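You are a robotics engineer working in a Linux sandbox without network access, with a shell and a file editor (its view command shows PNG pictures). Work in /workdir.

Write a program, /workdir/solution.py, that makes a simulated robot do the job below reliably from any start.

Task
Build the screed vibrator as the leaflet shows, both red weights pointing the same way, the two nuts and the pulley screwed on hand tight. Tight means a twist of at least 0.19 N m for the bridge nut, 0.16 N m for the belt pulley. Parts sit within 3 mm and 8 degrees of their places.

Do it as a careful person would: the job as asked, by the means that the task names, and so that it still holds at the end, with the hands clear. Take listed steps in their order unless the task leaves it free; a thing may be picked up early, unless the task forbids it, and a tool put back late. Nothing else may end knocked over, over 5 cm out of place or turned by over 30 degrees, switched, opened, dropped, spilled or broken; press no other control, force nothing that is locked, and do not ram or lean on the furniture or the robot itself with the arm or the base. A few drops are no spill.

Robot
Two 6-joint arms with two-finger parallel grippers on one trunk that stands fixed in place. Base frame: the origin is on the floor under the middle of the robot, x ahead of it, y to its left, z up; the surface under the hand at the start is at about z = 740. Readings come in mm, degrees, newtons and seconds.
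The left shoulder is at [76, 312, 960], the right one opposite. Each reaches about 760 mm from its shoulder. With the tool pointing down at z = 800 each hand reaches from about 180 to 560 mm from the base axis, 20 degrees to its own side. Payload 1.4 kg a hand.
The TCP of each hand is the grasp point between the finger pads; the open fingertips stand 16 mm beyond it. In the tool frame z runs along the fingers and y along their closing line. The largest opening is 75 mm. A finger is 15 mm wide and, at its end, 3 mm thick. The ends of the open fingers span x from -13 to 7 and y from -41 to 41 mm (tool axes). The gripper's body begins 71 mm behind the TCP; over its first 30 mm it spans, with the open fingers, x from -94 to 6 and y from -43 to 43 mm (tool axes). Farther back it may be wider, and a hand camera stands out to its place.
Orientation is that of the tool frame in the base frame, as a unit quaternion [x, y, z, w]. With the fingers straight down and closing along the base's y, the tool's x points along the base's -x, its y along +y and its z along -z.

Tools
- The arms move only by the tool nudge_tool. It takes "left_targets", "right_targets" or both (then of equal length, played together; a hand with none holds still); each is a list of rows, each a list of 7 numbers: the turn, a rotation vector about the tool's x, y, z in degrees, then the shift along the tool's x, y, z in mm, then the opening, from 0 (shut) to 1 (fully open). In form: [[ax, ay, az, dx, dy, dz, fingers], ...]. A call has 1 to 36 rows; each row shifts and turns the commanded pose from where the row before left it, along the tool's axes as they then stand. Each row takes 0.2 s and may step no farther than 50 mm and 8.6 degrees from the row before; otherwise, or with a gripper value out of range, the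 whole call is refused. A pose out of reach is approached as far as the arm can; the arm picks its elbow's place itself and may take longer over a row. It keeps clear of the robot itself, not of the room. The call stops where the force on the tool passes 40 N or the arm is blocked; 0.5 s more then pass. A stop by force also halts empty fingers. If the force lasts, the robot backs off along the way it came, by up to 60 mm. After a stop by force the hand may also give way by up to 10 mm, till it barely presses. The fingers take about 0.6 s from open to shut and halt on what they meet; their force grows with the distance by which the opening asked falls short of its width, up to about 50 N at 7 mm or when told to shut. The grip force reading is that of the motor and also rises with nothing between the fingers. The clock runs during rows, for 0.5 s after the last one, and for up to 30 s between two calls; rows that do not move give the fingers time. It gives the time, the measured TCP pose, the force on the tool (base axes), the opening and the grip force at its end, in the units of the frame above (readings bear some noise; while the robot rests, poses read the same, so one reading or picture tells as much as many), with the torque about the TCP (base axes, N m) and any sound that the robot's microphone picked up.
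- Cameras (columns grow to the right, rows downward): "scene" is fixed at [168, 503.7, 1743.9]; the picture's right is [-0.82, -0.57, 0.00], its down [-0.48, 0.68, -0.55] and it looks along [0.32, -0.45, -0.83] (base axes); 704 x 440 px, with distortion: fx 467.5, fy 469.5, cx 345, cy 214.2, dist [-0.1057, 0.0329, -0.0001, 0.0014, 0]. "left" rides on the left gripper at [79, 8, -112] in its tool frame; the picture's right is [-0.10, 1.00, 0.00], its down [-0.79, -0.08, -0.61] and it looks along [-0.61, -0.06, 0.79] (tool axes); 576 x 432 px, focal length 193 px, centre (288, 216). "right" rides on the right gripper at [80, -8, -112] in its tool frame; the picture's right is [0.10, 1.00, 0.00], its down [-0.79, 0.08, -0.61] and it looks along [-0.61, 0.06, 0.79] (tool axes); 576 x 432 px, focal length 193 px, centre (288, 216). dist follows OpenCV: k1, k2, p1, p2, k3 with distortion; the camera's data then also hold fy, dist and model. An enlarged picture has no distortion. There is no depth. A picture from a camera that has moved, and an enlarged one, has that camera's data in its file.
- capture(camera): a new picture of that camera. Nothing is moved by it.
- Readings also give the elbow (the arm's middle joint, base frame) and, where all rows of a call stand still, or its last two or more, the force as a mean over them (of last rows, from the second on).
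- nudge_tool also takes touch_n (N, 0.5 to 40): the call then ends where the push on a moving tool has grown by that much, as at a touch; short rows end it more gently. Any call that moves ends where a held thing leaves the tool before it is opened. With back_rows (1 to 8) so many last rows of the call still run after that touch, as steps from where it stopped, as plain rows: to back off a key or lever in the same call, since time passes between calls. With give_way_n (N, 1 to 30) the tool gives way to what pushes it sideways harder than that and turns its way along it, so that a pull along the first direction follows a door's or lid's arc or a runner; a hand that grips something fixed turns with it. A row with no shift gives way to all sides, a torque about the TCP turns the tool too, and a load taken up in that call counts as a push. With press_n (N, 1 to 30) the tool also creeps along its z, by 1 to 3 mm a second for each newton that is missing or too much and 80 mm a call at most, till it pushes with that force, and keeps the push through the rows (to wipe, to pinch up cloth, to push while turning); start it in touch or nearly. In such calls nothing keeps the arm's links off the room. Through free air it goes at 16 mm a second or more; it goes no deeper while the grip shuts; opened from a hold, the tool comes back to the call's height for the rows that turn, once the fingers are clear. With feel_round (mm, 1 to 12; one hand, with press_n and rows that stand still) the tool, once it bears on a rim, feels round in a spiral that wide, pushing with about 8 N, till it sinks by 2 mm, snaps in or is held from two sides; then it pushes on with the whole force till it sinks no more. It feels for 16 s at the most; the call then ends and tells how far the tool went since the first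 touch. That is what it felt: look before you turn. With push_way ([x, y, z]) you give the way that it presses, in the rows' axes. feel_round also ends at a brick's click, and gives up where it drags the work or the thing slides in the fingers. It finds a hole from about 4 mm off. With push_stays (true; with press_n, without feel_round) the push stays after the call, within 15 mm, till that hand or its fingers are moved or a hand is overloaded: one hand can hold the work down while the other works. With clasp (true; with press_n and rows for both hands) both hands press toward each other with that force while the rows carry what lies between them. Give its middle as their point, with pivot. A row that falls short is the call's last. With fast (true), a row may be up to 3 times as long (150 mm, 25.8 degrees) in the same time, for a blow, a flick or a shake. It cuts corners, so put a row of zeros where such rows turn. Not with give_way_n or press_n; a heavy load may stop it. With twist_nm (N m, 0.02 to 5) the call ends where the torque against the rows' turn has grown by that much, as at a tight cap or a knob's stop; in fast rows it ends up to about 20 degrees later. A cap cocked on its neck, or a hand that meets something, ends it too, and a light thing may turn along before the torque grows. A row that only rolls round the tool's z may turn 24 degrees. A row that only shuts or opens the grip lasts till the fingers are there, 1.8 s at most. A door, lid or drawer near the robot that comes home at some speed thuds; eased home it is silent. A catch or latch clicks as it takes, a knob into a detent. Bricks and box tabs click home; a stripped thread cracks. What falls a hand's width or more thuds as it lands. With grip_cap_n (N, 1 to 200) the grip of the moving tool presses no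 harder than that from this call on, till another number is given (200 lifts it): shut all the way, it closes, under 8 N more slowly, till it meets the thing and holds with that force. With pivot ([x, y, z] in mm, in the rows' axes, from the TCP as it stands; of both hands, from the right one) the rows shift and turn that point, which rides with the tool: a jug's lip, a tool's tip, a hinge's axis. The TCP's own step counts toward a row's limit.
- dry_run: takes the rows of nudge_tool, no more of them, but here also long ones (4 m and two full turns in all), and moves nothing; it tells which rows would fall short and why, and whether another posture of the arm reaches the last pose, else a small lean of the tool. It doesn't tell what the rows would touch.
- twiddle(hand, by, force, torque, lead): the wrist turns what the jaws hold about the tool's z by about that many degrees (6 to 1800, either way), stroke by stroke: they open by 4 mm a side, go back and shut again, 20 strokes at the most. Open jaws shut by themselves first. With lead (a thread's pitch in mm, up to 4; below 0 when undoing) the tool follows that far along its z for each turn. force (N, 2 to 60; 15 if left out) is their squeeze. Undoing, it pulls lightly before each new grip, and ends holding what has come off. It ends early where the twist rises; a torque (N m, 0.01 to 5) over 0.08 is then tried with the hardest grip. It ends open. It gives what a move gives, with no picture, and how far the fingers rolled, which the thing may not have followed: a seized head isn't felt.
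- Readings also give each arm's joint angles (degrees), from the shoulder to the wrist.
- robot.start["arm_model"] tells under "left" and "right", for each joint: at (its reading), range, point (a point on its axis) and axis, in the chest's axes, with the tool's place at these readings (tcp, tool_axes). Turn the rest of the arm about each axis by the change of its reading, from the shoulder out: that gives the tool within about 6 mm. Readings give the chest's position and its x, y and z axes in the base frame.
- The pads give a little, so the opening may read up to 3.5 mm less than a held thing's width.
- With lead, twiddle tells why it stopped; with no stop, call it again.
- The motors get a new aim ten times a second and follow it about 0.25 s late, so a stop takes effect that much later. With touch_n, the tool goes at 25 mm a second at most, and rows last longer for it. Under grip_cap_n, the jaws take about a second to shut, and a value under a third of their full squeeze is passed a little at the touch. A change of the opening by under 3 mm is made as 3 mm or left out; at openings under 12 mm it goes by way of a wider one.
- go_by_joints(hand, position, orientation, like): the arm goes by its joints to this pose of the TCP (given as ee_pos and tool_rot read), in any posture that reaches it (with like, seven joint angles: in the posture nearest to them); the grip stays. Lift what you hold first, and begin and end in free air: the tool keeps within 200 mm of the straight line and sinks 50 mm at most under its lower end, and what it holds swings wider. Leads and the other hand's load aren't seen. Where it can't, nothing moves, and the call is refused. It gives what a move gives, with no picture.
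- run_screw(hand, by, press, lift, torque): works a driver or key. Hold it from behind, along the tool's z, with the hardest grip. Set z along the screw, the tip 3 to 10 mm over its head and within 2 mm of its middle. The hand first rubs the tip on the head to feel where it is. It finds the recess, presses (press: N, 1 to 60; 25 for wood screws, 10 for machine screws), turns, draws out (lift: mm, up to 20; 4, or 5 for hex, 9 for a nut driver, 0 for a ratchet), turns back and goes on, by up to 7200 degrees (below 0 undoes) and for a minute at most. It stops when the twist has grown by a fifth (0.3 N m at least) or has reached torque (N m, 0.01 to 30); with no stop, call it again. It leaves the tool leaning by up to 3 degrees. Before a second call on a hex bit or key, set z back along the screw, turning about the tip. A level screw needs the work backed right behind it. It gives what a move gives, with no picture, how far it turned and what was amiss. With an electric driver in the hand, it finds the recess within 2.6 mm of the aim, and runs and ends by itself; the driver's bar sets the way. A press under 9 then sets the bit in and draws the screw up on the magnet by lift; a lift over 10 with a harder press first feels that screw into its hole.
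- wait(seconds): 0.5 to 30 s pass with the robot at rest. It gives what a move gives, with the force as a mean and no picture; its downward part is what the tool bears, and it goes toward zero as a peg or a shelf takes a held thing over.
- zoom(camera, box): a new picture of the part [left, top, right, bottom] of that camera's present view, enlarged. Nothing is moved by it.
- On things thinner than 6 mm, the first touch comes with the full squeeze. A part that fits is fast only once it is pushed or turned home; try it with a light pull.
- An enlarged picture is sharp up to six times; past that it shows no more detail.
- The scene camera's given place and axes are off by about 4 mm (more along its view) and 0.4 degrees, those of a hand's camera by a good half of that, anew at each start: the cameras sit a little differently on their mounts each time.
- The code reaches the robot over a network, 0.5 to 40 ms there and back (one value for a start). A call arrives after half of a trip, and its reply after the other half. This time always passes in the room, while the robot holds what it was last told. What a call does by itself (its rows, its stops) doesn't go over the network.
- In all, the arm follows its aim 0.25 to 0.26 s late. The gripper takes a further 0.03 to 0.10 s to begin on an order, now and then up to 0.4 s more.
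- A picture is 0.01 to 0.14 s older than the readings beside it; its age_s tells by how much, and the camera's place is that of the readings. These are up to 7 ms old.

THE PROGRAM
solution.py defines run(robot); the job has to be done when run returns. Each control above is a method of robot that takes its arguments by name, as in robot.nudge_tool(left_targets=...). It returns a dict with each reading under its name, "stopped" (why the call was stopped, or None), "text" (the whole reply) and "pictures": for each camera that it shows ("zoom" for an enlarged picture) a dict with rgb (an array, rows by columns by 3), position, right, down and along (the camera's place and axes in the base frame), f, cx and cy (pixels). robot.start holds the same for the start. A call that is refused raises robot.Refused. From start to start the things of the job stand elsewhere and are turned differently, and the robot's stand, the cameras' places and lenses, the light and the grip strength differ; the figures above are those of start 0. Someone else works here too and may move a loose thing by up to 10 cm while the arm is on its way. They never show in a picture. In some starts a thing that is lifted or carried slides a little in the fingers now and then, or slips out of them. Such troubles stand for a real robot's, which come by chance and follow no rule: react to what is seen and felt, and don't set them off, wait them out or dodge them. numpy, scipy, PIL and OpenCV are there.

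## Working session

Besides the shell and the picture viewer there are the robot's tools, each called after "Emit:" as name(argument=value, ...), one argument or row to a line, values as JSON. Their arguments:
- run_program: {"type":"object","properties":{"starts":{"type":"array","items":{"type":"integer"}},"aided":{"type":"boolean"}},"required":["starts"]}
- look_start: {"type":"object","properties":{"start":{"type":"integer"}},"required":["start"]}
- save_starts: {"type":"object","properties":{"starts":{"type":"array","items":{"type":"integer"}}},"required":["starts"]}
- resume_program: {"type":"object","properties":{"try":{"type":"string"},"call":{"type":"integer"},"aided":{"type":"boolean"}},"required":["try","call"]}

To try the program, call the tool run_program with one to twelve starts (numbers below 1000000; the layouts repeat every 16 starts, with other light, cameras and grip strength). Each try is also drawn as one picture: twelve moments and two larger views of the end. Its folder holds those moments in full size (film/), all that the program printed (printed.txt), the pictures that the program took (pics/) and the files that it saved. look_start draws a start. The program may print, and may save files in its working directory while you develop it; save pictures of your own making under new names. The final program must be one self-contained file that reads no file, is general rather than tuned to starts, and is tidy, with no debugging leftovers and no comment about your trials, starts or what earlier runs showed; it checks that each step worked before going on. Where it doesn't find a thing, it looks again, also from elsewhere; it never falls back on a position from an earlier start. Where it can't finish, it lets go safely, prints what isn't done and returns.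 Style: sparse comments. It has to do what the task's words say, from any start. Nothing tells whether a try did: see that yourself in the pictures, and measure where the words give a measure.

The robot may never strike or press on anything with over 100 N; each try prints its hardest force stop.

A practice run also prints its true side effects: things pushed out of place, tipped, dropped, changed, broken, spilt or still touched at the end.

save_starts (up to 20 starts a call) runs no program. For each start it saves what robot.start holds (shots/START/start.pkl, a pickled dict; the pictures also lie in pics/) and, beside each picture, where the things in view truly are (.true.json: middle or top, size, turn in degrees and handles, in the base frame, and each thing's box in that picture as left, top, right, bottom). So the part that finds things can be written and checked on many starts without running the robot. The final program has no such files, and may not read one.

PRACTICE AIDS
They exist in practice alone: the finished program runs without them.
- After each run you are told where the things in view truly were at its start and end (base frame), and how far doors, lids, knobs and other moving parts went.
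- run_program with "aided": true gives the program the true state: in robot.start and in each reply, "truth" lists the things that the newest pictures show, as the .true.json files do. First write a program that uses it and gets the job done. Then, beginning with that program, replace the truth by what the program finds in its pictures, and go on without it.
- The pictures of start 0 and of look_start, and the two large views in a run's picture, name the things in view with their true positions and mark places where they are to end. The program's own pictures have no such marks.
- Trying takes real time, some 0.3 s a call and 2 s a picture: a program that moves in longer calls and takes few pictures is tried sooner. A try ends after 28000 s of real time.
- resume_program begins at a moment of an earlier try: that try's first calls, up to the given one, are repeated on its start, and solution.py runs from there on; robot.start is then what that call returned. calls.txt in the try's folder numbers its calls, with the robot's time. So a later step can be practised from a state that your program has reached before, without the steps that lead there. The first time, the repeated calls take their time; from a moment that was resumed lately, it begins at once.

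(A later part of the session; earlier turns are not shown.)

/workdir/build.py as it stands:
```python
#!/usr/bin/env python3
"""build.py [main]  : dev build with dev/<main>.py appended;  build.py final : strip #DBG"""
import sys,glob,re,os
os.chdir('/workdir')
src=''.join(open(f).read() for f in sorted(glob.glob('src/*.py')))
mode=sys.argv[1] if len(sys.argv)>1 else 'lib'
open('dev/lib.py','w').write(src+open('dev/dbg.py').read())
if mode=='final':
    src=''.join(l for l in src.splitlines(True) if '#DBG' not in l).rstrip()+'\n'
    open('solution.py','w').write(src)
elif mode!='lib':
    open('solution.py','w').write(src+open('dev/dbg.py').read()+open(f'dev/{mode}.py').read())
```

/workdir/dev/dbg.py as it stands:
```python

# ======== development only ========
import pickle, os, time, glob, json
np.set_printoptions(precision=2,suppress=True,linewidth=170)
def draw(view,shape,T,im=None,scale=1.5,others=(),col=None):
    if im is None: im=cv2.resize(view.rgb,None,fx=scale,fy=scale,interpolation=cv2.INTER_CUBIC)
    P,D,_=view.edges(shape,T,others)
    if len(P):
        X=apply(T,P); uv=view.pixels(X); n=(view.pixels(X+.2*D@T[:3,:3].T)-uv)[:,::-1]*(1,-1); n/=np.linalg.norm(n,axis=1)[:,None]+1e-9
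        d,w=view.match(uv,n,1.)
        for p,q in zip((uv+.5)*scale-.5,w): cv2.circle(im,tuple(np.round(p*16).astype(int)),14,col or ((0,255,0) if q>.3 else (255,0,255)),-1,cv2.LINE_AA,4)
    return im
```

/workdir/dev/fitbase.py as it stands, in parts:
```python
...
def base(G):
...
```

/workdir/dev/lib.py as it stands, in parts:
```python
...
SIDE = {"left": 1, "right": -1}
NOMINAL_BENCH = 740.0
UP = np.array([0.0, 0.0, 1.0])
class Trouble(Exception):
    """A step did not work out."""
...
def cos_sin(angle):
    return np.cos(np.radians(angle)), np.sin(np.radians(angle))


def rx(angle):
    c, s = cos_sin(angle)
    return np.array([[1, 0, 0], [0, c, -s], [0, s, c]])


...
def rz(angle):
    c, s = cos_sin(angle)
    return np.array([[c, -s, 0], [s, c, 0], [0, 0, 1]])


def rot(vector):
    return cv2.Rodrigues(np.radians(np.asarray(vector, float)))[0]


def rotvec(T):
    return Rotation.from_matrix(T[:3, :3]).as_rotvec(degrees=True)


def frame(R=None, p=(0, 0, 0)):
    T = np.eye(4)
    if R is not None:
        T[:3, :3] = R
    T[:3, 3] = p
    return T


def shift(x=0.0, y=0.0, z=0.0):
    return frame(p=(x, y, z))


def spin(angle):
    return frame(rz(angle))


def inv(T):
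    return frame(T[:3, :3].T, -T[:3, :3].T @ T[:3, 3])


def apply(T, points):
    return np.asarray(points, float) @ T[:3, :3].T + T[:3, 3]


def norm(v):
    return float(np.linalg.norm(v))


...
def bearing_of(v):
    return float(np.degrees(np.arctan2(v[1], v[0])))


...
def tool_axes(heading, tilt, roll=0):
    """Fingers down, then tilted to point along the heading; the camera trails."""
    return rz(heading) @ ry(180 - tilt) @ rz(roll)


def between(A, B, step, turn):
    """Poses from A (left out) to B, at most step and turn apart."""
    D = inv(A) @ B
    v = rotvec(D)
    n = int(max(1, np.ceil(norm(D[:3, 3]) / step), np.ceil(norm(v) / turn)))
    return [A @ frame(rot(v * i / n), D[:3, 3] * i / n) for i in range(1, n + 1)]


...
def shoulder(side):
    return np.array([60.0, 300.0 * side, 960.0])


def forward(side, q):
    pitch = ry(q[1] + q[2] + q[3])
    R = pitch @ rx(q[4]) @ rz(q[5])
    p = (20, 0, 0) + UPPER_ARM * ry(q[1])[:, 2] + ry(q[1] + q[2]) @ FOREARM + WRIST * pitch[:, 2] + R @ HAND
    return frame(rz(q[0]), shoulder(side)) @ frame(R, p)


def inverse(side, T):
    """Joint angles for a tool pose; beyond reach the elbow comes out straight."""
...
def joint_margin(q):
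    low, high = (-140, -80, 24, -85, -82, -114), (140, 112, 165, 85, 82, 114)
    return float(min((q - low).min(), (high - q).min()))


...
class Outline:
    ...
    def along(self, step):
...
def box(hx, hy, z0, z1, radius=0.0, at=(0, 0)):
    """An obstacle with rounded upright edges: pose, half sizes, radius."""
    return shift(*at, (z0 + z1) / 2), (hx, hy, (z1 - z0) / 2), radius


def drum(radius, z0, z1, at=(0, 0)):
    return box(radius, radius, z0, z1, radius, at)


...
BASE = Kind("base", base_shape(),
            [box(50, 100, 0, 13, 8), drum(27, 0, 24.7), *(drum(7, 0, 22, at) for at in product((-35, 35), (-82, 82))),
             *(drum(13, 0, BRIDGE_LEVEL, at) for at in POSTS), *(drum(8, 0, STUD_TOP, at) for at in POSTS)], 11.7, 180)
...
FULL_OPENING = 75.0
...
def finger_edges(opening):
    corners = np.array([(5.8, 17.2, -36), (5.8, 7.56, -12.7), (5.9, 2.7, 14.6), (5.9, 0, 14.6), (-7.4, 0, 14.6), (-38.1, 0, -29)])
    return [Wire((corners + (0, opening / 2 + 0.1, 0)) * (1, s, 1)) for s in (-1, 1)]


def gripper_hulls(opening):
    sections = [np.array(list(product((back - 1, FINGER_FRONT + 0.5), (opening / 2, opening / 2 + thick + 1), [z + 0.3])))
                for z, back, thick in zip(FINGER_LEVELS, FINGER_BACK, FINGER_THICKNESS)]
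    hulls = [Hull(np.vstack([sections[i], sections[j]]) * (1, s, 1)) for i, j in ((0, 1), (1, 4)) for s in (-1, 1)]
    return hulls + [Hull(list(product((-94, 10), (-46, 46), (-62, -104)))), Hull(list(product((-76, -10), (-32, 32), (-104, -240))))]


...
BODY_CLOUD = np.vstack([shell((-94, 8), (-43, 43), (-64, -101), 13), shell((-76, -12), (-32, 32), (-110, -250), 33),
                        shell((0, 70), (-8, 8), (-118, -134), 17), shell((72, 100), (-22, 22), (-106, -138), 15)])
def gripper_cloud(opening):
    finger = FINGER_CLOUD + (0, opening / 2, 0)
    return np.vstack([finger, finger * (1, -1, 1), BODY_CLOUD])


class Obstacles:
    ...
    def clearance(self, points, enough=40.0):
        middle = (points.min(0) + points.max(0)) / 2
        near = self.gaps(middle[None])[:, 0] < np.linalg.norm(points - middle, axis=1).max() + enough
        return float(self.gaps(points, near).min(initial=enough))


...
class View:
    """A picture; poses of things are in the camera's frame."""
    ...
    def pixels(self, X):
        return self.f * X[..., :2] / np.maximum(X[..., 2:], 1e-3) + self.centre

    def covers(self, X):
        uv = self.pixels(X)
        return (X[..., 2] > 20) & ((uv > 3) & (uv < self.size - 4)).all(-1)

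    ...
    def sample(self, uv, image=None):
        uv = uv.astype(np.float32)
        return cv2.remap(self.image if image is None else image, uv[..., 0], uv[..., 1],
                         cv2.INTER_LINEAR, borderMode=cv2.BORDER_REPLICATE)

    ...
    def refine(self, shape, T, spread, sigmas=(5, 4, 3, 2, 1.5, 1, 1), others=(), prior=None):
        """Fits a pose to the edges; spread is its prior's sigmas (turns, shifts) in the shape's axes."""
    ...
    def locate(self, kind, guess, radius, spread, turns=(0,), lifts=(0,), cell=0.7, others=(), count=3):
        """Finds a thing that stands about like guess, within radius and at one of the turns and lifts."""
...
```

```bash
cd /workdir/src && cat > d_hand.py <<'E'
# ---------------------------------------------------------------- one arm

class Hand:
    """An arm with its gripper and camera. Poses are true ones unless they are called readings."""

    def __init__(self, robot, name):
        self.robot, self.name, self.side = robot, name, SIDE[name]
        self.note(robot.start)
        self.command, self.jaws = self.reading, FULL_OPENING
        self.mount = inv(self.reading) @ View(robot.start["pictures"][name]).told
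        self.eye, self.flange, self.offsets = self.mount, np.eye(4), np.zeros(6)
        self.fix = np.eye(4)      # what the last picture of the base adds to the model
        self.held = None
        self.parked = False

    def note(self, reply):
        n = self.name
        if n + "_ee_pos" in reply:
            self.reading = frame(Rotation.from_quat(reply[n + "_tool_rot"]).as_matrix(), reply[n + "_ee_pos"])
            self.opening = reply[n + "_opening"]
            self.force, self.torque = np.array(reply[n + "_ft_force"]), np.array(reply[n + "_torque"])

    def model(self, joints):
        return forward(self.side, joints + self.offsets) @ self.flange

    def pose(self):
        return self.fix @ self.model(inverse(self.side, self.reading))

    def joints_for(self, T):
        return inverse(self.side, inv(self.fix) @ T @ inv(self.flange)) - self.offsets

    def reading_for(self, T):
        return forward(self.side, self.joints_for(T))

    def margin(self, T):
        return joint_margin(self.joints_for(T))

    def rows(self, readings):
        steps = [inv(A) @ B for A, B in zip([self.command, *readings], readings)]
        return [[float(v) for v in (*rotvec(D), *D[:3, 3], self.jaws / FULL_OPENING)] for D in steps]

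    def play(self, readings, **options):
        """Commands these readings row by row; tells why the arm stopped early, if it did."""
        self.parked = False
        for i in range(0, len(readings), 36):
            chunk = readings[i:i + 36]
            self.reply = self.robot.nudge_tool(**{self.name + "_targets": self.rows(chunk)}, **options)
            self.note(self.reply)
            stopped = self.reply["stopped"] or ("out of reach" if "out of reach" in self.reply["text"] else None)
            self.command = self.reading if stopped or "press_n" in options else chunk[-1]
            if stopped:
                log("stopped", self.name, stopped)  #DBG
                return stopped
        return None

    def slide(self, move, step=12.0, rest=0, **options):
        """Moves by a displacement given in the room's axes, keeping the command's lead."""
        here = self.pose()
        lead = self.reading @ inv(self.command)
        path = [inv(lead) @ self.reading_for(T) for T in between(here, move @ here, step, 6)]
        return self.play(path + path[-1:] * rest, **options)

    def error(self, goal, point=(0, 0, 0)):
        """How far a point of the tool and the tool's axes are from where the goal has them."""
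        here = self.pose()
        return apply(goal, point) - apply(here, point), rotvec(goal @ inv(here))

    def settle(self, goal, within=1.0, tries=5, step=12.0):
        for _ in range(tries):
            miss, turn = self.error(goal)
            if norm(miss) < within and norm(turn) < within:
                return True
            if self.slide(goal @ inv(self.pose()), step):
                return False
        return norm(self.error(goal)[0]) < 2 * within

    def swing(self, waypoints, rest=2):
        """Goes through joint waypoints."""
        path, q = [], inverse(self.side, self.command)
        for target in waypoints:
            for n in range(1, 400):
                leg = [forward(self.side, q + (target - q) * i / n) for i in range(n + 1)]
                steps = [inv(A) @ B for A, B in zip(leg, leg[1:])]
                if all(norm(D[:3, 3]) < 36 and np.trace(D[:3, :3]) > 1 + 2 * cos_sin(7.5)[0] for D in steps):
                    break
            path, q = path + leg[1:], target
        return self.play(path + path[-1:] * rest)

    def set_jaws(self, width, **options):
        self.jaws = float(np.clip(width, 0, FULL_OPENING))
        self.play([self.command] * 2, **options)

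    def view_of(self, picture):
        view = View(picture)
        view.hand, view.joints = self, inverse(self.side, view.told @ inv(self.mount))
        view.blockers = [(gripper_hulls(self.opening), inv(self.eye))]
        if self.held:
            view.blockers.append((self.held.kind.shape, inv(self.eye) @ self.held.in_hand))
        return view

    def zoom(self, left, top, width):
        width = int(np.clip(width, 96, 576)) // 4 * 4
        left, top = int(np.clip(left, 0, 576 - width)), int(np.clip(top, 0, 432 - width * 3 // 4))
        reply = self.robot.zoom(camera=self.name, box=[left, top, left + width, top + width * 3 // 4])
        self.note(reply)
        return self.view_of(reply["pictures"]["zoom"])

    def look(self, point, radius):
        """A picture enlarged around a ball in the room."""
        X = apply(inv(self.pose() @ self.eye), point)
        u, v = (288, 216) + 193.4 * X[:2] / max(X[2], 20)
        width = np.clip(2.7 * 193.4 * radius * norm(X) / max(X[2], 20) ** 2, 96, 576)
        return self.zoom(u - width / 2, v - width * 3 / 8, width)

    def camera(self, view):
        return self.fix @ self.model(view.joints) @ self.eye

    def find_fingers(self):
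        """Places the camera relative to the fingertips."""
        view, start = self.zoom(180, 135, 216), inv(self.mount)
        view.blockers = []
        nudges = [np.zeros(3), *(3.5 * s * axis for axis in np.eye(3) for s in (-1, 1))]
        fit = max((view.refine(finger_edges(self.opening), start @ shift(*d), (0.1, 0.1, 0.1, 4, 4, 4),
                               (8, 6, 4, 3, 2, 1.5, 1, 1), prior=start) for d in nudges), key=lambda f: f.quality)
        log("fingers", self.name, fit.quality, (self.mount @ fit.pose)[:3, 3])  #DBG
        keep("fingers", view, finger_edges(self.opening), fit.pose)  #DBG
        if fit.quality > 0.5:
            self.eye = inv(fit.pose)
        return fit.quality > 0.5


E
cat > e_bench.py <<'E'
# ---------------------------------------------------------------- what is where

@dataclass(eq=False)
class Part:
    kind: Kind
    pose: np.ndarray
    state: str = "loose"         # loose, held, fitted, lost or fixture
    in_hand: np.ndarray = None

    def middle(self):
        return apply(self.pose, (*self.kind.middle, self.kind.height / 2))

    def boxes(self):
        return [(self.pose @ T, half, radius) for T, half, radius in self.kind.boxes]

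    def cloud(self):
        return np.vstack([np.c_[xy + s.at, np.full(len(xy), z)] for s in self.kind.shape
                          for xy in [s.outer.along(9)[0]] for z in np.linspace(s.z0, s.z1, int((s.z1 - s.z0) / 15) + 2)])


ROBOT_BOXES = [box(130, 402, 700, 880, at=(52, 0)), drum(45, 860, 1800),
               *(drum(50, 860, 1010, (60, 300 * s)) for s in (-1, 1))]


def posture(side, swing, reach, height, tilt):
    """Joint angles with the TCP that far from the shoulder, at that height over the bench."""
    p = shoulder(side) * (1, 1, 0) + rz(swing) @ (reach, 0, NOMINAL_BENCH + height)
    return inverse(side, frame(tool_axes(swing, tilt), p))


def yellow(rgb):
    r, g, b = cv2.GaussianBlur(rgb, (0, 0), 1).astype(float).transpose(2, 0, 1) + 1
    return (b < 0.3 * r) & (g > 0.6 * r) & (g < 0.95 * r) & (r > 70)


class Bench:
    """Knows the base, the parts and the obstacles, and moves the hands among them."""

    def __init__(self, robot):
        self.robot = robot
        self.hands = [Hand(robot, name) for name in SIDE]
        self.base, self.level = None, NOMINAL_BENCH
        self.parts, self.clutter, self.sightings = [], [], []

    def obstacles(self, without=(), robot=True):
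        boxes = self.clutter + ROBOT_BOXES * robot
        for part in [self.base, *self.parts]:
            if part and part.state not in ("held", "lost") and part not in without:
                boxes += part.boxes()
        return Obstacles(boxes, self.level)

    def screens(self, view, without=()):
        """The things that may hide others in this view."""
        into = inv(view.hand.camera(view))
        return [(p.kind.shape, into @ p.pose) for p in [self.base, *self.parts]
                if p and p.state not in ("held", "lost") and p not in without
                and view.covers(apply(into, p.middle() + 0.7 * p.kind.radius * np.r_[np.eye(3), -np.eye(3)])).any()]

    # ---- calibration

    def calibrate(self):
        """Fits the joint offsets and the base's pose to all sightings of the base and of parts on the bench."""
        yaw0, origin = bearing_of(self.base.pose[:, 0]), self.base.pose[:3, 3].copy()
        spread = np.tile([2.5] * 6 + [0.25] * 3 + [0.8] * 3, 2)

        def adopt(x):
            self.base.pose, self.level = frame(rz(yaw0 + x[3]), origin + x[:3]), origin[2] + x[2]
            for hand, v in zip(self.hands, x[4:].reshape(2, 12)):
                hand.offsets, hand.flange, hand.fix = v[:6], frame(rot(v[6:9]), v[9:]), np.eye(4)

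        def misses(x):
            adopt(x)
            out = [x[4:] / spread, [(self.level - NOMINAL_BENCH) / 4]]
            for hand, joints, seen, is_base in self.sightings:
                T = hand.model(joints) @ hand.eye @ seen
                if is_base:
                    E = inv(self.base.pose) @ T
                    out += [np.degrees([E[2, 1], E[0, 2], E[1, 0]]) / 0.2, E[:3, 3] / 1.2]
                else:
                    out += [np.degrees(T[:2, 2]) / 0.8, [(T[2, 3] - self.level) / 1.5]]
            return np.concatenate(out)

        x = np.r_[np.zeros(4), np.ravel([np.r_[h.offsets, rotvec(h.flange), h.flange[:3, 3]] for h in self.hands])]
        fit = least_squares(misses, x, loss="soft_l1", f_scale=2.0, max_nfev=25, ftol=1e-4, x_scale="jac")
        adopt(fit.x)
        log("cal", len(self.sightings), self.base.pose[:3, 3], bearing_of(self.base.pose[:, 0]), fit.fun[25:].std())  #DBG

    def spot_base(self):
        """The biggest yellow patch on the bench."""
        best, cell = (5000.0, None), 4.0
        x, y = np.meshgrid(np.arange(-100, 900, cell), np.arange(-900, 900, cell))
        ground = np.dstack([x, y, np.full(x.shape, NOMINAL_BENCH + 12)])
        near = np.hypot(x - 60, abs(y) - 300) < 680
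        for swing, tilt in ((-15, 25), (25, 25), (-15, 5), (25, 5), (60, 15)):
            for hand in self.hands:
                hand.swing([posture(hand.side, swing * hand.side, 290, 330, tilt)])
                view = hand.zoom(0, 0, 576)
                X = apply(inv(hand.camera(view)), ground)
                mask = (view.sample(view.pixels(X), yellow(view.rgb).astype(np.uint8)) > 0) & view.covers(X) & near
                mask = cv2.morphologyEx(mask.astype(np.uint8), cv2.MORPH_CLOSE, np.ones((5, 5)))
                count, labels = cv2.connectedComponents(mask)
                for label in range(1, count):
                    if (labels == label).sum() * cell ** 2 > best[0]:
                        best = (labels == label).sum() * cell ** 2, ground[labels == label].mean(0)
                self.park(hand)
            log("yellow", swing, tilt, best)  #DBG
            if best[0] > 14000:
                break
        if best[1] is None:
            raise Trouble("the base plate is not in sight")
        return best[1] * (1, 1, 0) + NOMINAL_BENCH * UP

    def viewpoint(self, hand, point, turn, tilt, roll, height):
        """Joints that bring the point into the free part of the picture, or None."""
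        radial = bearing_of(point - shoulder(hand.side))
        for more in range(0, 46, 5):
            R = tool_axes(radial + turn * (1 - more / 60), tilt + more) @ rx(roll)
            ray = R @ (-0.26, 0, 0.97)
            eye = R @ hand.eye[:3, 3]
            if ray[2] > -0.35:
                break
            T = frame(R, point - eye + ray * (height + eye[2]) / ray[2])
            far = norm((T[:3, 3] - shoulder(hand.side))[:2]) > 215
            if hand.margin(T) > 4 and far and Obstacles(ROBOT_BOXES, 0).clearance(apply(T, BODY_CLOUD)) > 30:
                return hand.joints_for(T)
        return None

    def sight_base(self, hand, radius, turns, lifts):
        view = hand.look(self.base.pose[:3, 3] + 35 * UP, 105 + radius / 2)
        guess = inv(hand.camera(view)) @ self.base.pose
        fit = view.locate(BASE, guess, radius, (6, 6, 10, 30, 30, 30), turns, lifts, cell=2.2, count=4)
        log("base", hand.name, fit.quality, fit.seen)  #DBG
        keep("base", view, BASE.shape, fit.pose)  #DBG
        if fit.quality < 0.58 or fit.seen < 0.5:
            return False
        if not self.sightings:
            T = hand.camera(view) @ fit.pose
            if T[:2, 0] @ T[:2, 3] < 0:
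                fit.pose, T = fit.pose @ spin(180), T @ spin(180)
            self.base.pose = frame(rz(bearing_of(T[:, 0])), T[:3, 3])
        self.sightings.append((hand, view.joints, fit.pose, True))
        self.calibrate()
        return True

    def get_bearings(self):
        for hand in self.hands:
            hand.set_jaws(FULL_OPENING)
        self.base = Part(BASE, shift(*self.spot_base()), "fixture")
        views = [(0, 15, 0, 210), (35, 15, 0, 190), (-35, 15, 0, 190), (0, -5, 0, 190), (0, 38, 0, 180),
                 (15, 20, 22, 230), (-15, 20, -22, 230), (0, 10, 0, 280)]
        for hand in sorted(self.hands, key=lambda h: norm(shoulder(h.side) - self.base.pose[:3, 3])):
            good, knows_fingers = 0, False
            for spec in views:
                joints = self.viewpoint(hand, self.base.pose[:3, 3], *spec)
                if joints is None:
                    continue
                hand.swing([joints], rest=3)
                knows_fingers = knows_fingers or hand.find_fingers()
                turns = range(0, 180, 5) if not self.sightings else range(-8, 9, 4) if good < 2 else (-2, 2)
                good += self.sight_base(hand, 90 if good == 0 else 35, turns, (-24, -12, 0, 12, 24) if good < 2 else (-8, 0, 8))
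                if good == 7:
                    break
            self.park(hand)
        if len(self.sightings) < 3:
            raise Trouble("the base plate could not be measured")

    # ---- moving about

    def cloud(self, hand):
        points = gripper_cloud(hand.opening)
        return np.vstack([points, apply(hand.held.in_hand, hand.held.cloud())]) if hand.held else points

    def raised(self, hand, joints, rise):
        """The posture with the tool higher up, drawn in or tilted as far as the joints need it."""
        T = forward(hand.side, joints)
        inward = -rz(joints[0])[:, 0]
        for back in range(0, 80, 5):
            q = inverse(hand.side, shift(*(rise * UP + back * inward)) @ T)
            if q[2] > 28 or rise == 0:
                break
        q[3] = min(q[3], 84)
        return q

    def travel(self, hand, joints, rest=2):
        """Goes to a posture over the lowest route that is clear."""
        for other in self.hands:
            if other is not hand:
                self.park(other)
        self.route(hand, joints, rest)

    def route(self, hand, joints, rest):
        obstacles, cloud = self.obstacles(), self.cloud(hand)
        start = inverse(hand.side, hand.reading)

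        def gap(q):
            points = apply(hand.model(q), cloud)
            return min(obstacles.clearance(points), points[:, 2].min() - self.level)

        def slack(waypoints):
            worst = np.inf
            for a, b in zip([start, *waypoints], waypoints):
                n = int(max(abs(b - a)[:3].max() / 2.5, abs(b - a).max() / 6)) + 1
                for i in range(1, n + 1):
                    q = a + (b - a) * i / n
                    wanted = min(28, *(g - 2 + 0.5 * abs(q - end).max() for end, g in ends))
                    worst = min(worst, gap(q) - wanted)
                    if worst < best[0]:
                        return worst
            return worst

        ends, best = [(q, gap(q)) for q in (start, joints)], (-np.inf, None)
        heights = [hand.model(q)[2, 3] - self.level for q in (start, joints)]
        for level in (0, 90, 130, 175, 220, 270):
            waypoints = [self.raised(hand, q, level - h) for q, h in zip((start, joints), heights) if level > h + 5] + [joints]
            best = max(best, (slack(waypoints), waypoints), key=lambda b: b[0])
            if best[0] >= 0:
                break
        if best[0] < -14:
            raise Trouble("there is no clear way for the arm")
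        if hand.swing(best[1], rest):
            raise Trouble("the arm was stopped on its way")

    def park(self, hand):
        if not hand.parked:
            joints = posture(hand.side, 55 * hand.side, 260, 320, 10)
            self.route(hand, joints, 0)
            hand.parked = True


E
cat >> /workdir/dev/dbg.py <<'E'
T0=time.time(); CALLS=[]; KEPT=[0]
def log(*a):
    print(f'[{len(CALLS)}]',*[(round(x,2) if isinstance(x,float) else x) for x in a],flush=True)
def keep(name,view,shape,T,others=()):
    KEPT[0]+=1
    os.makedirs('k',exist_ok=True)
    cv2.imwrite(f'k/{len(CALLS):04d}_{name}.jpg',draw(view,shape,T,others=others)[...,::-1],[1,88])
class Rec:
    def __init__(s,robot):
        s.r=robot; s.start=robot.start; s.Refused=robot.Refused; s.truth=robot.start.get('truth')
    def __getattr__(s,n):
        f=getattr(s.r,n)
        def g(**k):
            t=time.time(); r=f(**k)
            d={a:b for a,b in r.items() if a!='pictures'}; d['pictures']={a:{c:x for c,x in b.items() if c!='rgb'} for a,b in r.get('pictures',{}).items()}
            d['real']=time.time()-t; CALLS.append((n,k,d))
            if r.get('truth'): s.truth=r['truth']
            return r
        return g
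def savelog(): pickle.dump(CALLS,open('log.pkl','wb'))
def extra(r): return [l for l in r['text'].split('\n') if not l.startswith(('left_','right_','chest','clock')) and 'joints allow' not in l]
E
cat > /workdir/dev/m1.py <<'E'
def run(robot):
    robot=Rec(robot)
    try:
        b=Bench(robot); b.get_bearings()
        for h in b.hands: print(h.offsets,rotvec(h.flange),h.flange[:3,3])
        print('time',time.time()-T0,CALLS[-1][2]['clock'])
        # survey pictures
        V=[]
        for h in b.hands:
            for sw,(r,z,t) in [(-35,(290,330,5)),(-35,(480,270,22)),(5,(480,270,22)),(5,(290,330,5)),(45,(290,330,5)),(45,(480,270,22)),(80,(480,270,22)),(80,(290,330,5))]:
                b.travel(h,posture(h.side,sw*h.side,r,z,t))
                v=h.zoom(128,0,320); v.hand=None
                V.append((h.name,sw,r,v.rgb,v.f,v.centre,h.camera(v),h.eye,robot.truth))
        pickle.dump((b.base.pose,V),open('survey.pkl','wb'))
        print('time',time.time()-T0,CALLS[-1][2]['clock'])
    finally: savelog()
E
cd /workdir && python3 build.py m1 && python3 - <<'E'
import sys;sys.path.insert(0,'/workdir/dev')
from lib import *
for a in [(0,290,330,25),(0,290,330,5),(55,260,320,10),(0,480,270,22)]: print(posture(1,*a))
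E
```

```text
[ 0.   -6.42 90.7  70.72 -0.    0.  ]
[ 0.   13.07 68.29 93.65 -0.    0.  ]
[55.    0.54 84.63 84.83 -0.   -0.  ]
[ 0.   41.86 40.32 75.82 -0.    0.  ]
```

Emit:
run_program(
  starts=[0,5,10],
  aided=true,
)

```text
start 0: the program crashed; ended at 67 s after 41 calls; force stops 0; side effects: none; picture: runs/007_start0/film.png
truly, at the start (base frame, mm): sealed bearing middle [527.0, 433.0, 746.0], turned -153.0 degrees; vibrator shaft middle [502.0, 280.0, 791.0], turned -90.0 degrees; eccentric weight middle [395.0, 4.0, 749.0], turned -145.0 degrees; brass spacer middle [337.0, 166.0, 746.0], turned -17.0 degrees; eccentric weight middle [433.0, -167.0, 749.0], turned 69.0 degrees; sealed bearing middle [712.0, 381.0, 746.0], turned 69.0 degrees; bearing bridge middle [572.0, -321.0, 747.0], turned 118.0 degrees; bridge nut middle [421.0, 115.0, 746.0], turned 77.0 degrees; bridge nut middle [514.0, 329.0, 746.0], turned 152.0 degrees; belt pulley middle [401.0, -424.0, 750.0], turned -50.0 degrees
truly, at the end (base frame, mm): sealed bearing middle [527.0, 433.0, 746.0], turned -153.0 degrees; vibrator shaft middle [502.0, 280.0, 791.0], turned -90.0 degrees; eccentric weight middle [395.0, 4.0, 749.0], turned -145.0 degrees; brass spacer middle [337.0, 166.0, 746.0], turned -17.0 degrees; eccentric weight middle [433.0, -167.0, 749.0], turned 69.0 degrees; sealed bearing middle [712.0, 381.0, 746.0], turned 69.0 degrees; bearing bridge middle [572.0, -321.0, 747.0], turned 118.0 degrees; bridge nut middle [421.0, 115.0, 746.0], turned 77.0 degrees; bridge nut middle [514.0, 329.0, 746.0], turned 152.0 degrees; belt pulley middle [401.0, -424.0, 750.0], turned -50.0 degrees; shaft block middle [600.0, 250.0, 755.0],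 turned -90.0 degrees
[8] yellow -15 25 (np.float64(25072.0), array([539.49,  91.28, 752.  ]))
[10] fingers left 0.92 [-4.77  0.74  5.75]
[11] base left 0.92 0.99
[11] cal 1 [526.24  56.17 740.14] 2.69 0.02
[13] base left 0.89 1.0
[13] cal 2 [523.01  53.53 740.2 ] 0.24 0.25
[15] base left 0.86 0.96
[15] cal 3 [523.9   53.46 740.26] 0.17 0.33
[17] base left 0.9 0.97
[17] cal 4 [523.53  53.37 740.26] 0.2 0.35
[19] base left 0.84 0.98
[19] cal 5 [523.71  53.04 740.43] 0.08 0.35
[21] base left 0.89 1.0
[21] cal 6 [523.5   52.79 740.24] -0.12 0.38
[23] base left 0.89 0.99
[23] cal 7 [523.38  52.74 740.35] -0.08 0.37
[26] fingers right 0.87 [2.13 2.09 0.37]
[27] base right 0.87 1.0
[27] cal 8 [518.    42.79 739.95] -1.28 0.35
[29] base right 0.88 0.95
[29] cal 9 [517.16  41.38 740.11] -1.47 0.35
[31] base right 0.88 0.98
[31] cal 10 [517.74  42.26 740.09] -1.3 0.39
[33] base right 0.87 0.99
[33] cal 11 [517.76  42.3  740.12] -1.29 0.39
[35] base right 0.84 0.98
[35] cal 12 [517.42  41.74 740.63] -1.32 0.42
[37] base right 0.9 0.98
[37] cal 13 [517.34  41.47 740.77] -1.28 0.42
[39] base right 0.87 1.0
[39] cal 14 [517.58  41.55 740.4 ] -1.17 0.45
[-1.35  0.15 -0.08 -0.31 -0.79  2.84] [-0.15  0.02  0.06] [-0.2  -0.5   0.19]
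[-1.1   0.61  0.17  2.48  1.17  1.47] [ 0.13 -0.21 -0.02] [-0.5   0.5   0.31]
time 48.404829025268555 64.8
[41] stopped left out of reach
Traceback (most recent call last):
  File "solution.py", line 959, in run
    b.travel(h,posture(h.side,sw*h.side,r,z,t))
    ~~~~~~~~^^^^^^^^^^^^^^^^^^^^^^^^^^^^^^^^^^^
  File "solution.py", line 875, in travel
    self.route(hand, joints, rest)
    ~~~~~~~~~~^^^^^^^^^^^^^^^^^^^^
  File "solution.py", line 907, in route
    raise Trouble("the arm was stopped on its way")
<run_path>.Trouble: the arm was stopped on its way

start 5: the program crashed; ended at 66 s after 42 calls; force stops 0; side effects: none; picture: runs/007_start5/film.png
truly, at the start (base frame, mm): sealed bearing middle [326.0, 330.0, 746.0], turned -138.0 degrees; vibrator shaft middle [141.0, 747.0, 791.0], turned -59.0 degrees; eccentric weight middle [293.0, 258.0, 749.0], turned 128.0 degrees; brass spacer middle [267.0, 662.0, 746.0], turned 33.0 degrees; eccentric weight middle [503.0, 183.0, 749.0], turned 156.0 degrees; sealed bearing middle [283.0, 842.0, 746.0], turned 149.0 degrees; bearing bridge middle [527.0, 394.0, 747.0], turned 129.0 degrees; bridge nut middle [71.0, 790.0, 746.0], turned 21.0 degrees; bridge nut middle [279.0, 423.0, 746.0], turned 69.0 degrees; belt pulley middle [707.0, 101.0, 750.0], turned 147.0 degrees; shaft block middle [318.0, 601.0, 755.0], turned -45.0 degrees
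truly, at the end (base frame, mm): sealed bearing middle [326.0, 330.0, 746.0], turned -138.0 degrees; vibrator shaft middle [141.0, 747.0, 791.0], turned -59.0 degrees; eccentric weight middle [293.0, 258.0, 749.0], turned 128.0 degrees; brass spacer middle [267.0, 662.0, 746.0], turned 33.0 degrees; eccentric weight middle [503.0, 183.0, 749.0], turned 156.0 degrees; sealed bearing middle [283.0, 842.0, 746.0], turned 149.0 degrees; bearing bridge middle [527.0, 394.0, 747.0], turned 129.0 degrees; bridge nut middle [71.0, 790.0, 746.0], turned 21.0 degrees; bridge nut middle [279.0, 423.0, 746.0], turned 69.0 degrees; belt pulley middle [707.0, 101.0, 750.0], turned 147.0 degrees; shaft block middle [318.0, 601.0, 755.0], turned -45.0 degrees; leaflet middle [601.0, 636.0, 873.0], turned -54.0 degrees
[8] yellow -15 25 (np.float64(27504.0), array([389.96, 442.61, 752.  ]))
[10] fingers left 0.92 [-0.44  1.21  6.03]
[11] base left 0.93 1.0
[11] cal 1 [410.75 403.55 740.8 ] 46.14 0.03
[13] base left 0.89 0.99
[13] cal 2 [407.97 402.25 741.14] 45.79 0.2
[15] base left 0.9 0.95
[15] cal 3 [407.93 402.06 741.22] 45.41 0.34
[17] base left 0.88 0.97
[17] cal 4 [409.55 402.12 740.38] 45.04 0.38
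[19] base left 0.91 1.0
[19] cal 5 [408.1  401.91 740.93] 45.3 0.48
[21] base left 0.91 0.99
[21] cal 6 [407.53 402.58 740.11] 45.29 0.62
[23] base left 0.91 1.0
[23] cal 7 [407.52 402.62 739.99] 45.31 0.58
[27] fingers right 0.85 [ 2.3  -1.04 -1.29]
[28] base right 0.86 1.0
[28] cal 8 [406.18 407.29 740.51] 46.11 0.55
[30] base right 0.79 1.0
[30] cal 9 [405.9  408.06 740.22] 46.29 0.54
[32] base right 0.81 0.99
[32] cal 10 [405.94 407.98 740.28] 46.26 0.54
[34] base right 0.86 0.98
[34] cal 11 [406.09 407.41 740.13] 46.2 0.52
[36] base right 0.82 0.97
[36] cal 12 [406.07 407.48 739.94] 46.21 0.51
[38] base right 0.87 1.0
[38] cal 13 [406.06 407.56 739.15] 46.19 0.52
[40] base right 0.83 1.0
[40] cal 14 [406.1  407.33 738.28] 46.18 0.56
[ 0.79 -0.38  0.8  -1.83  0.18  0.81] [ 0.1  -0.22 -0.  ] [-0.01  0.15  0.28]
[ 1.65  0.9  -0.1  -3.04  3.11 -1.71] [ 0.13 -0.13 -0.04] [-0.25  0.36 -0.38]
time 46.74557304382324 64.2
[42] stopped left out of reach
Traceback (most recent call last):
  File "solution.py", line 959, in run
    b.travel(h,posture(h.side,sw*h.side,r,z,t))
    ~~~~~~~~^^^^^^^^^^^^^^^^^^^^^^^^^^^^^^^^^^^
  File "solution.py", line 875, in travel
    self.route(hand, joints, rest)
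    ~~~~~~~~~~^^^^^^^^^^^^^^^^^^^^
  File "solution.py", line 907, in route
    raise Trouble("the arm was stopped on its way")
<run_path>.Trouble: the arm was stopped on its way

start 10: the program crashed; ended at 66 s after 41 calls; force stops 0; side effects: none; picture: runs/007_start10/film.png
truly, at the start (base frame, mm): sealed bearing middle [240.0, -420.0, 746.0], turned 51.0 degrees; vibrator shaft middle [406.0, -220.0, 791.0], turned -44.0 degrees; eccentric weight middle [266.0, -646.0, 749.0], turned 24.0 degrees; brass spacer middle [489.0, -184.0, 746.0], turned -83.0 degrees; eccentric weight middle [153.0, -470.0, 749.0], turned 41.0 degrees; sealed bearing middle [694.0, 41.0, 746.0], turned -62.0 degrees; bearing bridge middle [468.0, -473.0, 747.0], turned -140.0 degrees; bridge nut middle [518.0, -30.0, 746.0], turned -50.0 degrees; bridge nut middle [526.0, 42.0, 746.0], turned -93.0 degrees; belt pulley middle [106.0, -575.0, 750.0], turned -142.0 degrees
truly, at the end (base frame, mm): sealed bearing middle [240.0, -420.0, 746.0], turned 51.0 degrees; vibrator shaft middle [406.0, -220.0, 791.0], turned -44.0 degrees; eccentric weight middle [266.0, -646.0, 749.0], turned 24.0 degrees; brass spacer middle [489.0, -184.0, 746.0], turned -83.0 degrees; eccentric weight middle [153.0, -470.0, 749.0], turned 41.0 degrees; sealed bearing middle [694.0, 41.0, 746.0], turned -62.0 degrees; bearing bridge middle [468.0, -473.0, 747.0], turned -140.0 degrees; bridge nut middle [518.0, -30.0, 746.0], turned -50.0 degrees; bridge nut middle [526.0, 42.0, 746.0], turned -93.0 degrees; belt pulley middle [106.0, -575.0, 750.0], turned -142.0 degrees
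[8] yellow -15 25 (np.float64(22896.0), array([ 369.5 , -354.01,  752.  ]))
[10] fingers right 0.89 [-1.34  0.46  2.05]
[11] base right 0.85 0.95
[11] cal 1 [ 412.29 -336.75  741.04] -46.33 0.04
[13] base right 0.82 0.95
[13] cal 2 [ 414.16 -336.66  741.11] -45.95 0.25
[15] base right 0.86 0.98
[15] cal 3 [ 413.31 -335.9   740.84] -45.54 0.31
[17] base right 0.89 0.99
[17] cal 4 [ 413.56 -336.19  740.47] -45.71 0.33
[19] base right 0.86 0.98
[19] cal 5 [ 412.47 -336.17  740.36] -45.7 0.35
[21] base right 0.83 1.0
[21] cal 6 [ 412.57 -335.99  740.42] -45.66 0.35
[23] base right 0.86 0.99
[23] cal 7 [ 412.6  -335.96  740.64] -45.66 0.33
[26] fingers left 0.74 [ 0.8  -0.79 -2.51]
[27] base left 0.73 1.0
[27] cal 8 [ 412.89 -332.46  740.47] -45.15 0.31
[29] base left 0.76 0.97
[29] cal 9 [ 412.79 -333.58  740.4 ] -45.34 0.32
[31] base left 0.69 1.0
[31] cal 10 [ 412.9  -332.51  740.2 ] -45.1 0.35
[33] base left 0.71 0.99
[33] cal 11 [ 412.92 -332.27  740.13] -45.08 0.34
[35] base left 0.7 0.96
[35] cal 12 [ 412.92 -332.26  740.17] -45.08 0.35
[37] base left 0.71 1.0
[37] cal 13 [ 412.93 -332.11  739.36] -45.01 0.41
[39] base left 0.74 1.0
[39] cal 14 [ 412.96 -331.92  739.5 ] -44.9 0.42
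[ 0.46  1.16 -0.51 -0.1  -1.21 -2.09] [-0.04 -0.06 -0.  ] [-0.02 -0.21 -0.42]
[ 0.67 -0.26  0.17 -2.38  1.1  -1.17] [ 0.06 -0.15 -0.01] [-0.07 -0.04  0.15]
time 48.23597693443298 64.7
[41] stopped left out of reach
Traceback (most recent call last):
  File "solution.py", line 959, in run
    b.travel(h,posture(h.side,sw*h.side,r,z,t))
    ~~~~~~~~^^^^^^^^^^^^^^^^^^^^^^^^^^^^^^^^^^^
  File "solution.py", line 875, in travel
    self.route(hand, joints, rest)
    ~~~~~~~~~~^^^^^^^^^^^^^^^^^^^^
  File "solution.py", line 907, in route
    raise Trouble("the arm was stopped on its way")
<run_path>.Trouble: the arm was stopped on its way
```

```bash
cd /workdir && sed -i 's/(290,330,5)/(300,290,8)/g' dev/m1.py && sed -i 's/((-15, 25), (25, 25), (-15, 5), (25, 5), (60, 15))/((-15, 28), (25, 28), (-15, 12), (25, 12), (60, 20))/; s/posture(hand.side, 55 \* hand.side, 260, 320, 10)/posture(hand.side, 55 * hand.side, 260, 320, 15)/' src/e_bench.py && sed -i 's/^def log(\*a):/QUIET=set()\ndef log(*a):\n    if a[0] in QUIET: return/' dev/dbg.py && sed -i "s/robot=Rec(robot)/robot=Rec(robot); QUIET.update(['cal','base','yellow'])/" dev/m1.py && python3 build.py m1 && python3 - <<'E'
import sys;sys.path.insert(0,'/workdir/dev')
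from lib import *
for a in [(0,290,330,12),(0,300,290,8),(55,260,320,15),(0,480,270,22)]: print(posture(1,*a))
E
```

```text
[ 0.    6.11 76.31 85.58 -0.    0.  ]
[ 0.    9.52 81.92 80.56 -0.    0.  ]
[55.   -4.09 89.3  79.8  -0.   -0.  ]
[ 0.   41.86 40.32 75.82 -0.    0.  ]
```

Emit:
run_program(
  starts=[0,5,6,10,13,15],
  aided=true,
)

```text
start 0: the program crashed; ended at 105 s after 73 calls; force stops 0; side effects: none; picture: runs/008_start0/film.png
truly, at the start (base frame, mm): sealed bearing middle [527.0, 433.0, 746.0], turned -153.0 degrees; vibrator shaft middle [502.0, 280.0, 791.0], turned -90.0 degrees; eccentric weight middle [395.0, 4.0, 749.0], turned -145.0 degrees; brass spacer middle [337.0, 166.0, 746.0], turned -17.0 degrees; eccentric weight middle [433.0, -167.0, 749.0], turned 69.0 degrees; sealed bearing middle [712.0, 381.0, 746.0], turned 69.0 degrees; bearing bridge middle [572.0, -321.0, 747.0], turned 118.0 degrees; bridge nut middle [421.0, 115.0, 746.0], turned 77.0 degrees; bridge nut middle [514.0, 329.0, 746.0], turned 152.0 degrees; belt pulley middle [401.0, -424.0, 750.0], turned -50.0 degrees
truly, at the end (base frame, mm): sealed bearing middle [527.0, 433.0, 746.0], turned -153.0 degrees; vibrator shaft middle [502.0, 280.0, 791.0], turned -90.0 degrees; eccentric weight middle [395.0, 4.0, 749.0], turned -145.0 degrees; brass spacer middle [337.0, 166.0, 746.0], turned -17.0 degrees; eccentric weight middle [433.0, -167.0, 749.0], turned 69.0 degrees; sealed bearing middle [712.0, 381.0, 746.0], turned 69.0 degrees; bearing bridge middle [572.0, -321.0, 747.0], turned 118.0 degrees; bridge nut middle [421.0, 115.0, 746.0], turned 77.0 degrees; bridge nut middle [514.0, 329.0, 746.0], turned 152.0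 degrees; belt pulley middle [401.0, -424.0, 750.0], turned -50.0 degrees
[10] fingers left 0.92 [-4.77  0.73  5.76]
[26] fingers right 0.86 [2.12 2.09 0.38]
[-1.34  0.12  0.   -0.34 -0.79  2.84] [-0.13  0.01  0.06] [-0.22 -0.44  0.26]
[-1.09  0.64  0.14  2.48  1.16  1.49] [ 0.13 -0.23 -0.03] [-0.44  0.56  0.3 ]
time 45.33085250854492 63.8
Traceback (most recent call last):
  File "solution.py", line 965, in run
    print('time',time.time()-T0,CALLS[-1][2]['clock'])
                                ~~~~~~~~~~~~^^^^^^^^^
KeyError: 'clock'

start 5: the program crashed; ended at 106 s after 74 calls; force stops 0; side effects: none; picture: runs/008_start5/film.png
truly, at the start (base frame, mm): sealed bearing middle [326.0, 330.0, 746.0], turned -138.0 degrees; vibrator shaft middle [141.0, 747.0, 791.0], turned -59.0 degrees; eccentric weight middle [293.0, 258.0, 749.0], turned 128.0 degrees; brass spacer middle [267.0, 662.0, 746.0], turned 33.0 degrees; eccentric weight middle [503.0, 183.0, 749.0], turned 156.0 degrees; sealed bearing middle [283.0, 842.0, 746.0], turned 149.0 degrees; bearing bridge middle [527.0, 394.0, 747.0], turned 129.0 degrees; bridge nut middle [71.0, 790.0, 746.0], turned 21.0 degrees; bridge nut middle [279.0, 423.0, 746.0], turned 69.0 degrees; belt pulley middle [707.0, 101.0, 750.0], turned 147.0 degrees; shaft block middle [318.0, 601.0, 755.0], turned -45.0 degrees
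truly, at the end (base frame, mm): sealed bearing middle [326.0, 330.0, 746.0], turned -138.0 degrees; vibrator shaft middle [141.0, 747.0, 791.0], turned -59.0 degrees; eccentric weight middle [293.0, 258.0, 749.0], turned 128.0 degrees; brass spacer middle [267.0, 662.0, 746.0], turned 33.0 degrees; eccentric weight middle [503.0, 183.0, 749.0], turned 156.0 degrees; sealed bearing middle [283.0, 842.0, 746.0], turned 149.0 degrees; bearing bridge middle [527.0, 394.0, 747.0], turned 129.0 degrees; bridge nut middle [71.0, 790.0, 746.0], turned 21.0 degrees; bridge nut middle [279.0, 423.0, 746.0], turned 69.0 degrees; belt pulley middle [707.0, 101.0, 750.0], turned 147.0 degrees; shaft block middle [318.0, 601.0, 755.0], turned -45.0 degrees
[10] fingers left 0.9 [-0.44  1.21  6.03]
[27] fingers right 0.88 [ 2.32 -1.05 -1.34]
[ 0.9  -0.46  0.91 -1.85  0.16  0.85] [ 0.12 -0.23 -0.01] [-0.05  0.23  0.33]
[ 1.72  1.03 -0.27 -3.    3.12 -1.72] [ 0.11 -0.15 -0.04] [-0.26  0.31 -0.6 ]
time 46.98577570915222 63.8
Traceback (most recent call last):
  File "solution.py", line 965, in run
    print('time',time.time()-T0,CALLS[-1][2]['clock'])
                                ~~~~~~~~~~~~^^^^^^^^^
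KeyError: 'clock'

start 6: the program crashed; ended at 105 s after 73 calls; force stops 0; side effects: none; picture: runs/008_start6/film.png
truly, at the start (base frame, mm): sealed bearing middle [368.0, 191.0, 746.0], turned 134.0 degrees; vibrator shaft middle [420.0, -145.0, 752.0], turned 179.0 degrees; eccentric weight middle [382.0, -125.0, 749.0], turned -11.0 degrees; brass spacer middle [368.0, -1.0, 746.0], turned 115.0 degrees; eccentric weight middle [472.0, -258.0, 749.0], turned -173.0 degrees; sealed bearing middle [450.0, 312.0, 746.0], turned 25.0 degrees; bearing bridge middle [671.0, -362.0, 747.0], turned 124.0 degrees; bridge nut middle [528.0, 19.0, 746.0], turned 22.0 degrees; bridge nut middle [458.0, 151.0, 746.0], turned -154.0 degrees; belt pulley middle [418.0, -514.0, 750.0], turned 7.0 degrees
truly, at the end (base frame, mm): sealed bearing middle [368.0, 191.0, 746.0], turned 134.0 degrees; vibrator shaft middle [420.0, -145.0, 752.0], turned 179.0 degrees; eccentric weight middle [382.0, -125.0, 749.0], turned -11.0 degrees; brass spacer middle [368.0, -1.0, 746.0], turned 115.0 degrees; eccentric weight middle [472.0, -258.0, 749.0], turned -173.0 degrees; sealed bearing middle [450.0, 312.0, 746.0], turned 25.0 degrees; bearing bridge middle [671.0, -362.0, 747.0], turned 124.0 degrees; bridge nut middle [528.0, 19.0, 746.0], turned 22.0 degrees; bridge nut middle [458.0, 151.0, 746.0], turned -154.0 degrees; belt pulley middle [418.0, -514.0, 750.0], turned 7.0 degrees
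[10] fingers right 0.78 [-1.18  0.92 -0.55]
[26] fingers left 0.88 [ 1.01 -1.17  1.06]
[-0.03  0.48 -0.05 -1.91  1.23  1.44] [-0.1  -0.19  0.04] [-0.41 -0.29  0.31]
[-0.57 -0.11  0.43 -1.13  0.49 -0.78] [-0.01 -0.03 -0.04] [-0.32  0.39  0.01]
time 46.29861545562744 63.5
Traceback (most recent call last):
  File "solution.py", line 965, in run
    print('time',time.time()-T0,CALLS[-1][2]['clock'])
                                ~~~~~~~~~~~~^^^^^^^^^
KeyError: 'clock'

start 10: the program crashed; ended at 106 s after 73 calls; force stops 0; side effects: none; picture: runs/008_start10/film.png
truly, at the start (base frame, mm): sealed bearing middle [240.0, -420.0, 746.0], turned 51.0 degrees; vibrator shaft middle [406.0, -220.0, 791.0], turned -44.0 degrees; eccentric weight middle [266.0, -646.0, 749.0], turned 24.0 degrees; brass spacer middle [489.0, -184.0, 746.0], turned -83.0 degrees; eccentric weight middle [153.0, -470.0, 749.0], turned 41.0 degrees; sealed bearing middle [694.0, 41.0, 746.0], turned -62.0 degrees; bearing bridge middle [468.0, -473.0, 747.0], turned -140.0 degrees; bridge nut middle [518.0, -30.0, 746.0], turned -50.0 degrees; bridge nut middle [526.0, 42.0, 746.0], turned -93.0 degrees; belt pulley middle [106.0, -575.0, 750.0], turned -142.0 degrees
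truly, at the end (base frame, mm): sealed bearing middle [240.0, -420.0, 746.0], turned 51.0 degrees; vibrator shaft middle [406.0, -220.0, 791.0], turned -44.0 degrees; eccentric weight middle [266.0, -646.0, 749.0], turned 24.0 degrees; brass spacer middle [489.0, -184.0, 746.0], turned -83.0 degrees; eccentric weight middle [153.0, -470.0, 749.0], turned 41.0 degrees; sealed bearing middle [694.0, 41.0, 746.0], turned -62.0 degrees; bearing bridge middle [468.0, -473.0, 747.0], turned -140.0 degrees; bridge nut middle [518.0, -30.0, 746.0], turned -50.0 degrees; bridge nut middle [526.0, 42.0, 746.0], turned -93.0 degrees; belt pulley middle [106.0, -575.0, 750.0], turned -142.0 degrees
[10] fingers right 0.9 [-1.35  0.47  2.07]
[26] fingers left 0.76 [ 0.82 -0.79 -2.53]
[ 0.53  0.99 -0.19 -0.26 -1.16 -2.08] [-0.07 -0.04 -0.  ] [-0.06 -0.24 -0.33]
[ 0.79 -0.29  0.25 -2.44  1.13 -1.11] [ 0.04 -0.15 -0.01] [-0.13 -0.03  0.15]
time 46.66159510612488 63.8
Traceback (most recent call last):
  File "solution.py", line 965, in run
    print('time',time.time()-T0,CALLS[-1][2]['clock'])
                                ~~~~~~~~~~~~^^^^^^^^^
KeyError: 'clock'

start 13: the program crashed; ended at 105 s after 73 calls; force stops 0; side effects: none; picture: runs/008_start13/film.png
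truly, at the start (base frame, mm): sealed bearing middle [383.0, 136.0, 746.0], turned 75.0 degrees; vibrator shaft middle [672.0, 280.0, 791.0], turned 6.0 degrees; eccentric weight middle [393.0, -275.0, 749.0], turned 27.0 degrees; brass spacer middle [597.0, 64.0, 746.0], turned 162.0 degrees; eccentric weight middle [378.0, -127.0, 749.0], turned -145.0 degrees; sealed bearing middle [437.0, 60.0, 746.0], turned 177.0 degrees; bearing bridge middle [539.0, -236.0, 747.0], turned -9.0 degrees; bridge nut middle [763.0, 328.0, 746.0], turned -158.0 degrees; bridge nut middle [587.0, 244.0, 746.0], turned -126.0 degrees; belt pulley middle [603.0, -395.0, 750.0], turned -92.0 degrees
truly, at the end (base frame, mm): sealed bearing middle [383.0, 136.0, 746.0], turned 75.0 degrees; vibrator shaft middle [672.0, 280.0, 791.0], turned 6.0 degrees; eccentric weight middle [393.0, -275.0, 749.0], turned 27.0 degrees; brass spacer middle [597.0, 64.0, 746.0], turned 162.0 degrees; eccentric weight middle [378.0, -127.0, 749.0], turned -145.0 degrees; sealed bearing middle [437.0, 60.0, 746.0], turned 177.0 degrees; bearing bridge middle [539.0, -236.0, 747.0], turned -9.0 degrees; bridge nut middle [763.0, 328.0, 746.0], turned -158.0 degrees; bridge nut middle [587.0, 244.0, 746.0], turned -126.0 degrees; belt pulley middle [603.0, -395.0, 750.0], turned -92.0 degrees
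[10] fingers right 0.87 [0.4  0.99 2.23]
[26] fingers left 0.87 [-1.48  0.82  2.47]
[ 1.57  0.71 -0.19  1.19  0.51  2.16] [-0.03 -0.02  0.04] [-0.4  -0.22  0.19]
[ 1.26  0.06  0.27 -2.24  1.73  4.65] [ 0.23 -0.02  0.  ] [-0.28  0.47  0.13]
time 46.541014671325684 63.8
Traceback (most recent call last):
  File "solution.py", line 965, in run
    print('time',time.time()-T0,CALLS[-1][2]['clock'])
                                ~~~~~~~~~~~~^^^^^^^^^
KeyError: 'clock'

start 15: the program crashed; ended at 99 s after 70 calls; force stops 0; side effects: none; picture: runs/008_start15/film.png
truly, at the start (base frame, mm): sealed bearing middle [372.0, 308.0, 746.0], turned 124.0 degrees; vibrator shaft middle [486.0, 400.0, 791.0], turned -115.0 degrees; eccentric weight middle [421.0, 133.0, 749.0], turned -112.0 degrees; brass spacer middle [39.0, 542.0, 746.0], turned 30.0 degrees; eccentric weight middle [613.0, 162.0, 749.0], turned 103.0 degrees; sealed bearing middle [159.0, 460.0, 746.0], turned 136.0 degrees; bearing bridge middle [575.0, 422.0, 747.0], turned 142.0 degrees; bridge nut middle [389.0, 528.0, 746.0], turned 71.0 degrees; bridge nut middle [471.0, 535.0, 746.0], turned -152.0 degrees; belt pulley middle [687.0, 102.0, 750.0], turned 19.0 degrees; shaft block middle [283.0, 636.0, 755.0], turned -45.0 degrees
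truly, at the end (base frame, mm): sealed bearing middle [372.0, 308.0, 746.0], turned 124.0 degrees; vibrator shaft middle [486.0, 400.0, 791.0], turned -115.0 degrees; eccentric weight middle [421.0, 133.0, 749.0], turned -112.0 degrees; brass spacer middle [39.0, 542.0, 746.0], turned 30.0 degrees; eccentric weight middle [613.0, 162.0, 749.0], turned 103.0 degrees; sealed bearing middle [159.0, 460.0, 746.0], turned 136.0 degrees; bearing bridge middle [575.0, 422.0, 747.0], turned 142.0 degrees; bridge nut middle [389.0, 528.0, 746.0], turned 71.0 degrees; bridge nut middle [471.0, 535.0, 746.0], turned -152.0 degrees; belt pulley middle [687.0, 102.0, 750.0], turned 19.0 degrees; shaft block middle [283.0, 636.0, 755.0], turned -45.0 degrees
[10] fingers left 0.88 [-1.21 -0.23  1.85]
[23] fingers right 0.9 [-0.9   0.67  1.26]
[33] stopped right out of reach
[ 0.91 -0.2   0.88 -0.31  1.79  1.65] [ 0.14 -0.09  0.01] [-0.47  0.14 -0.07]
[-1.09  1.44 -0.28  2.38 -0.69  1.79] [-0.08 -0.01  0.01] [-0.1   0.11 -0.49]
time 42.560779094696045 57.4
Traceback (most recent call last):
  File "solution.py", line 965, in run
    print('time',time.time()-T0,CALLS[-1][2]['clock'])
                                ~~~~~~~~~~~~^^^^^^^^^
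KeyError: 'clock'
```

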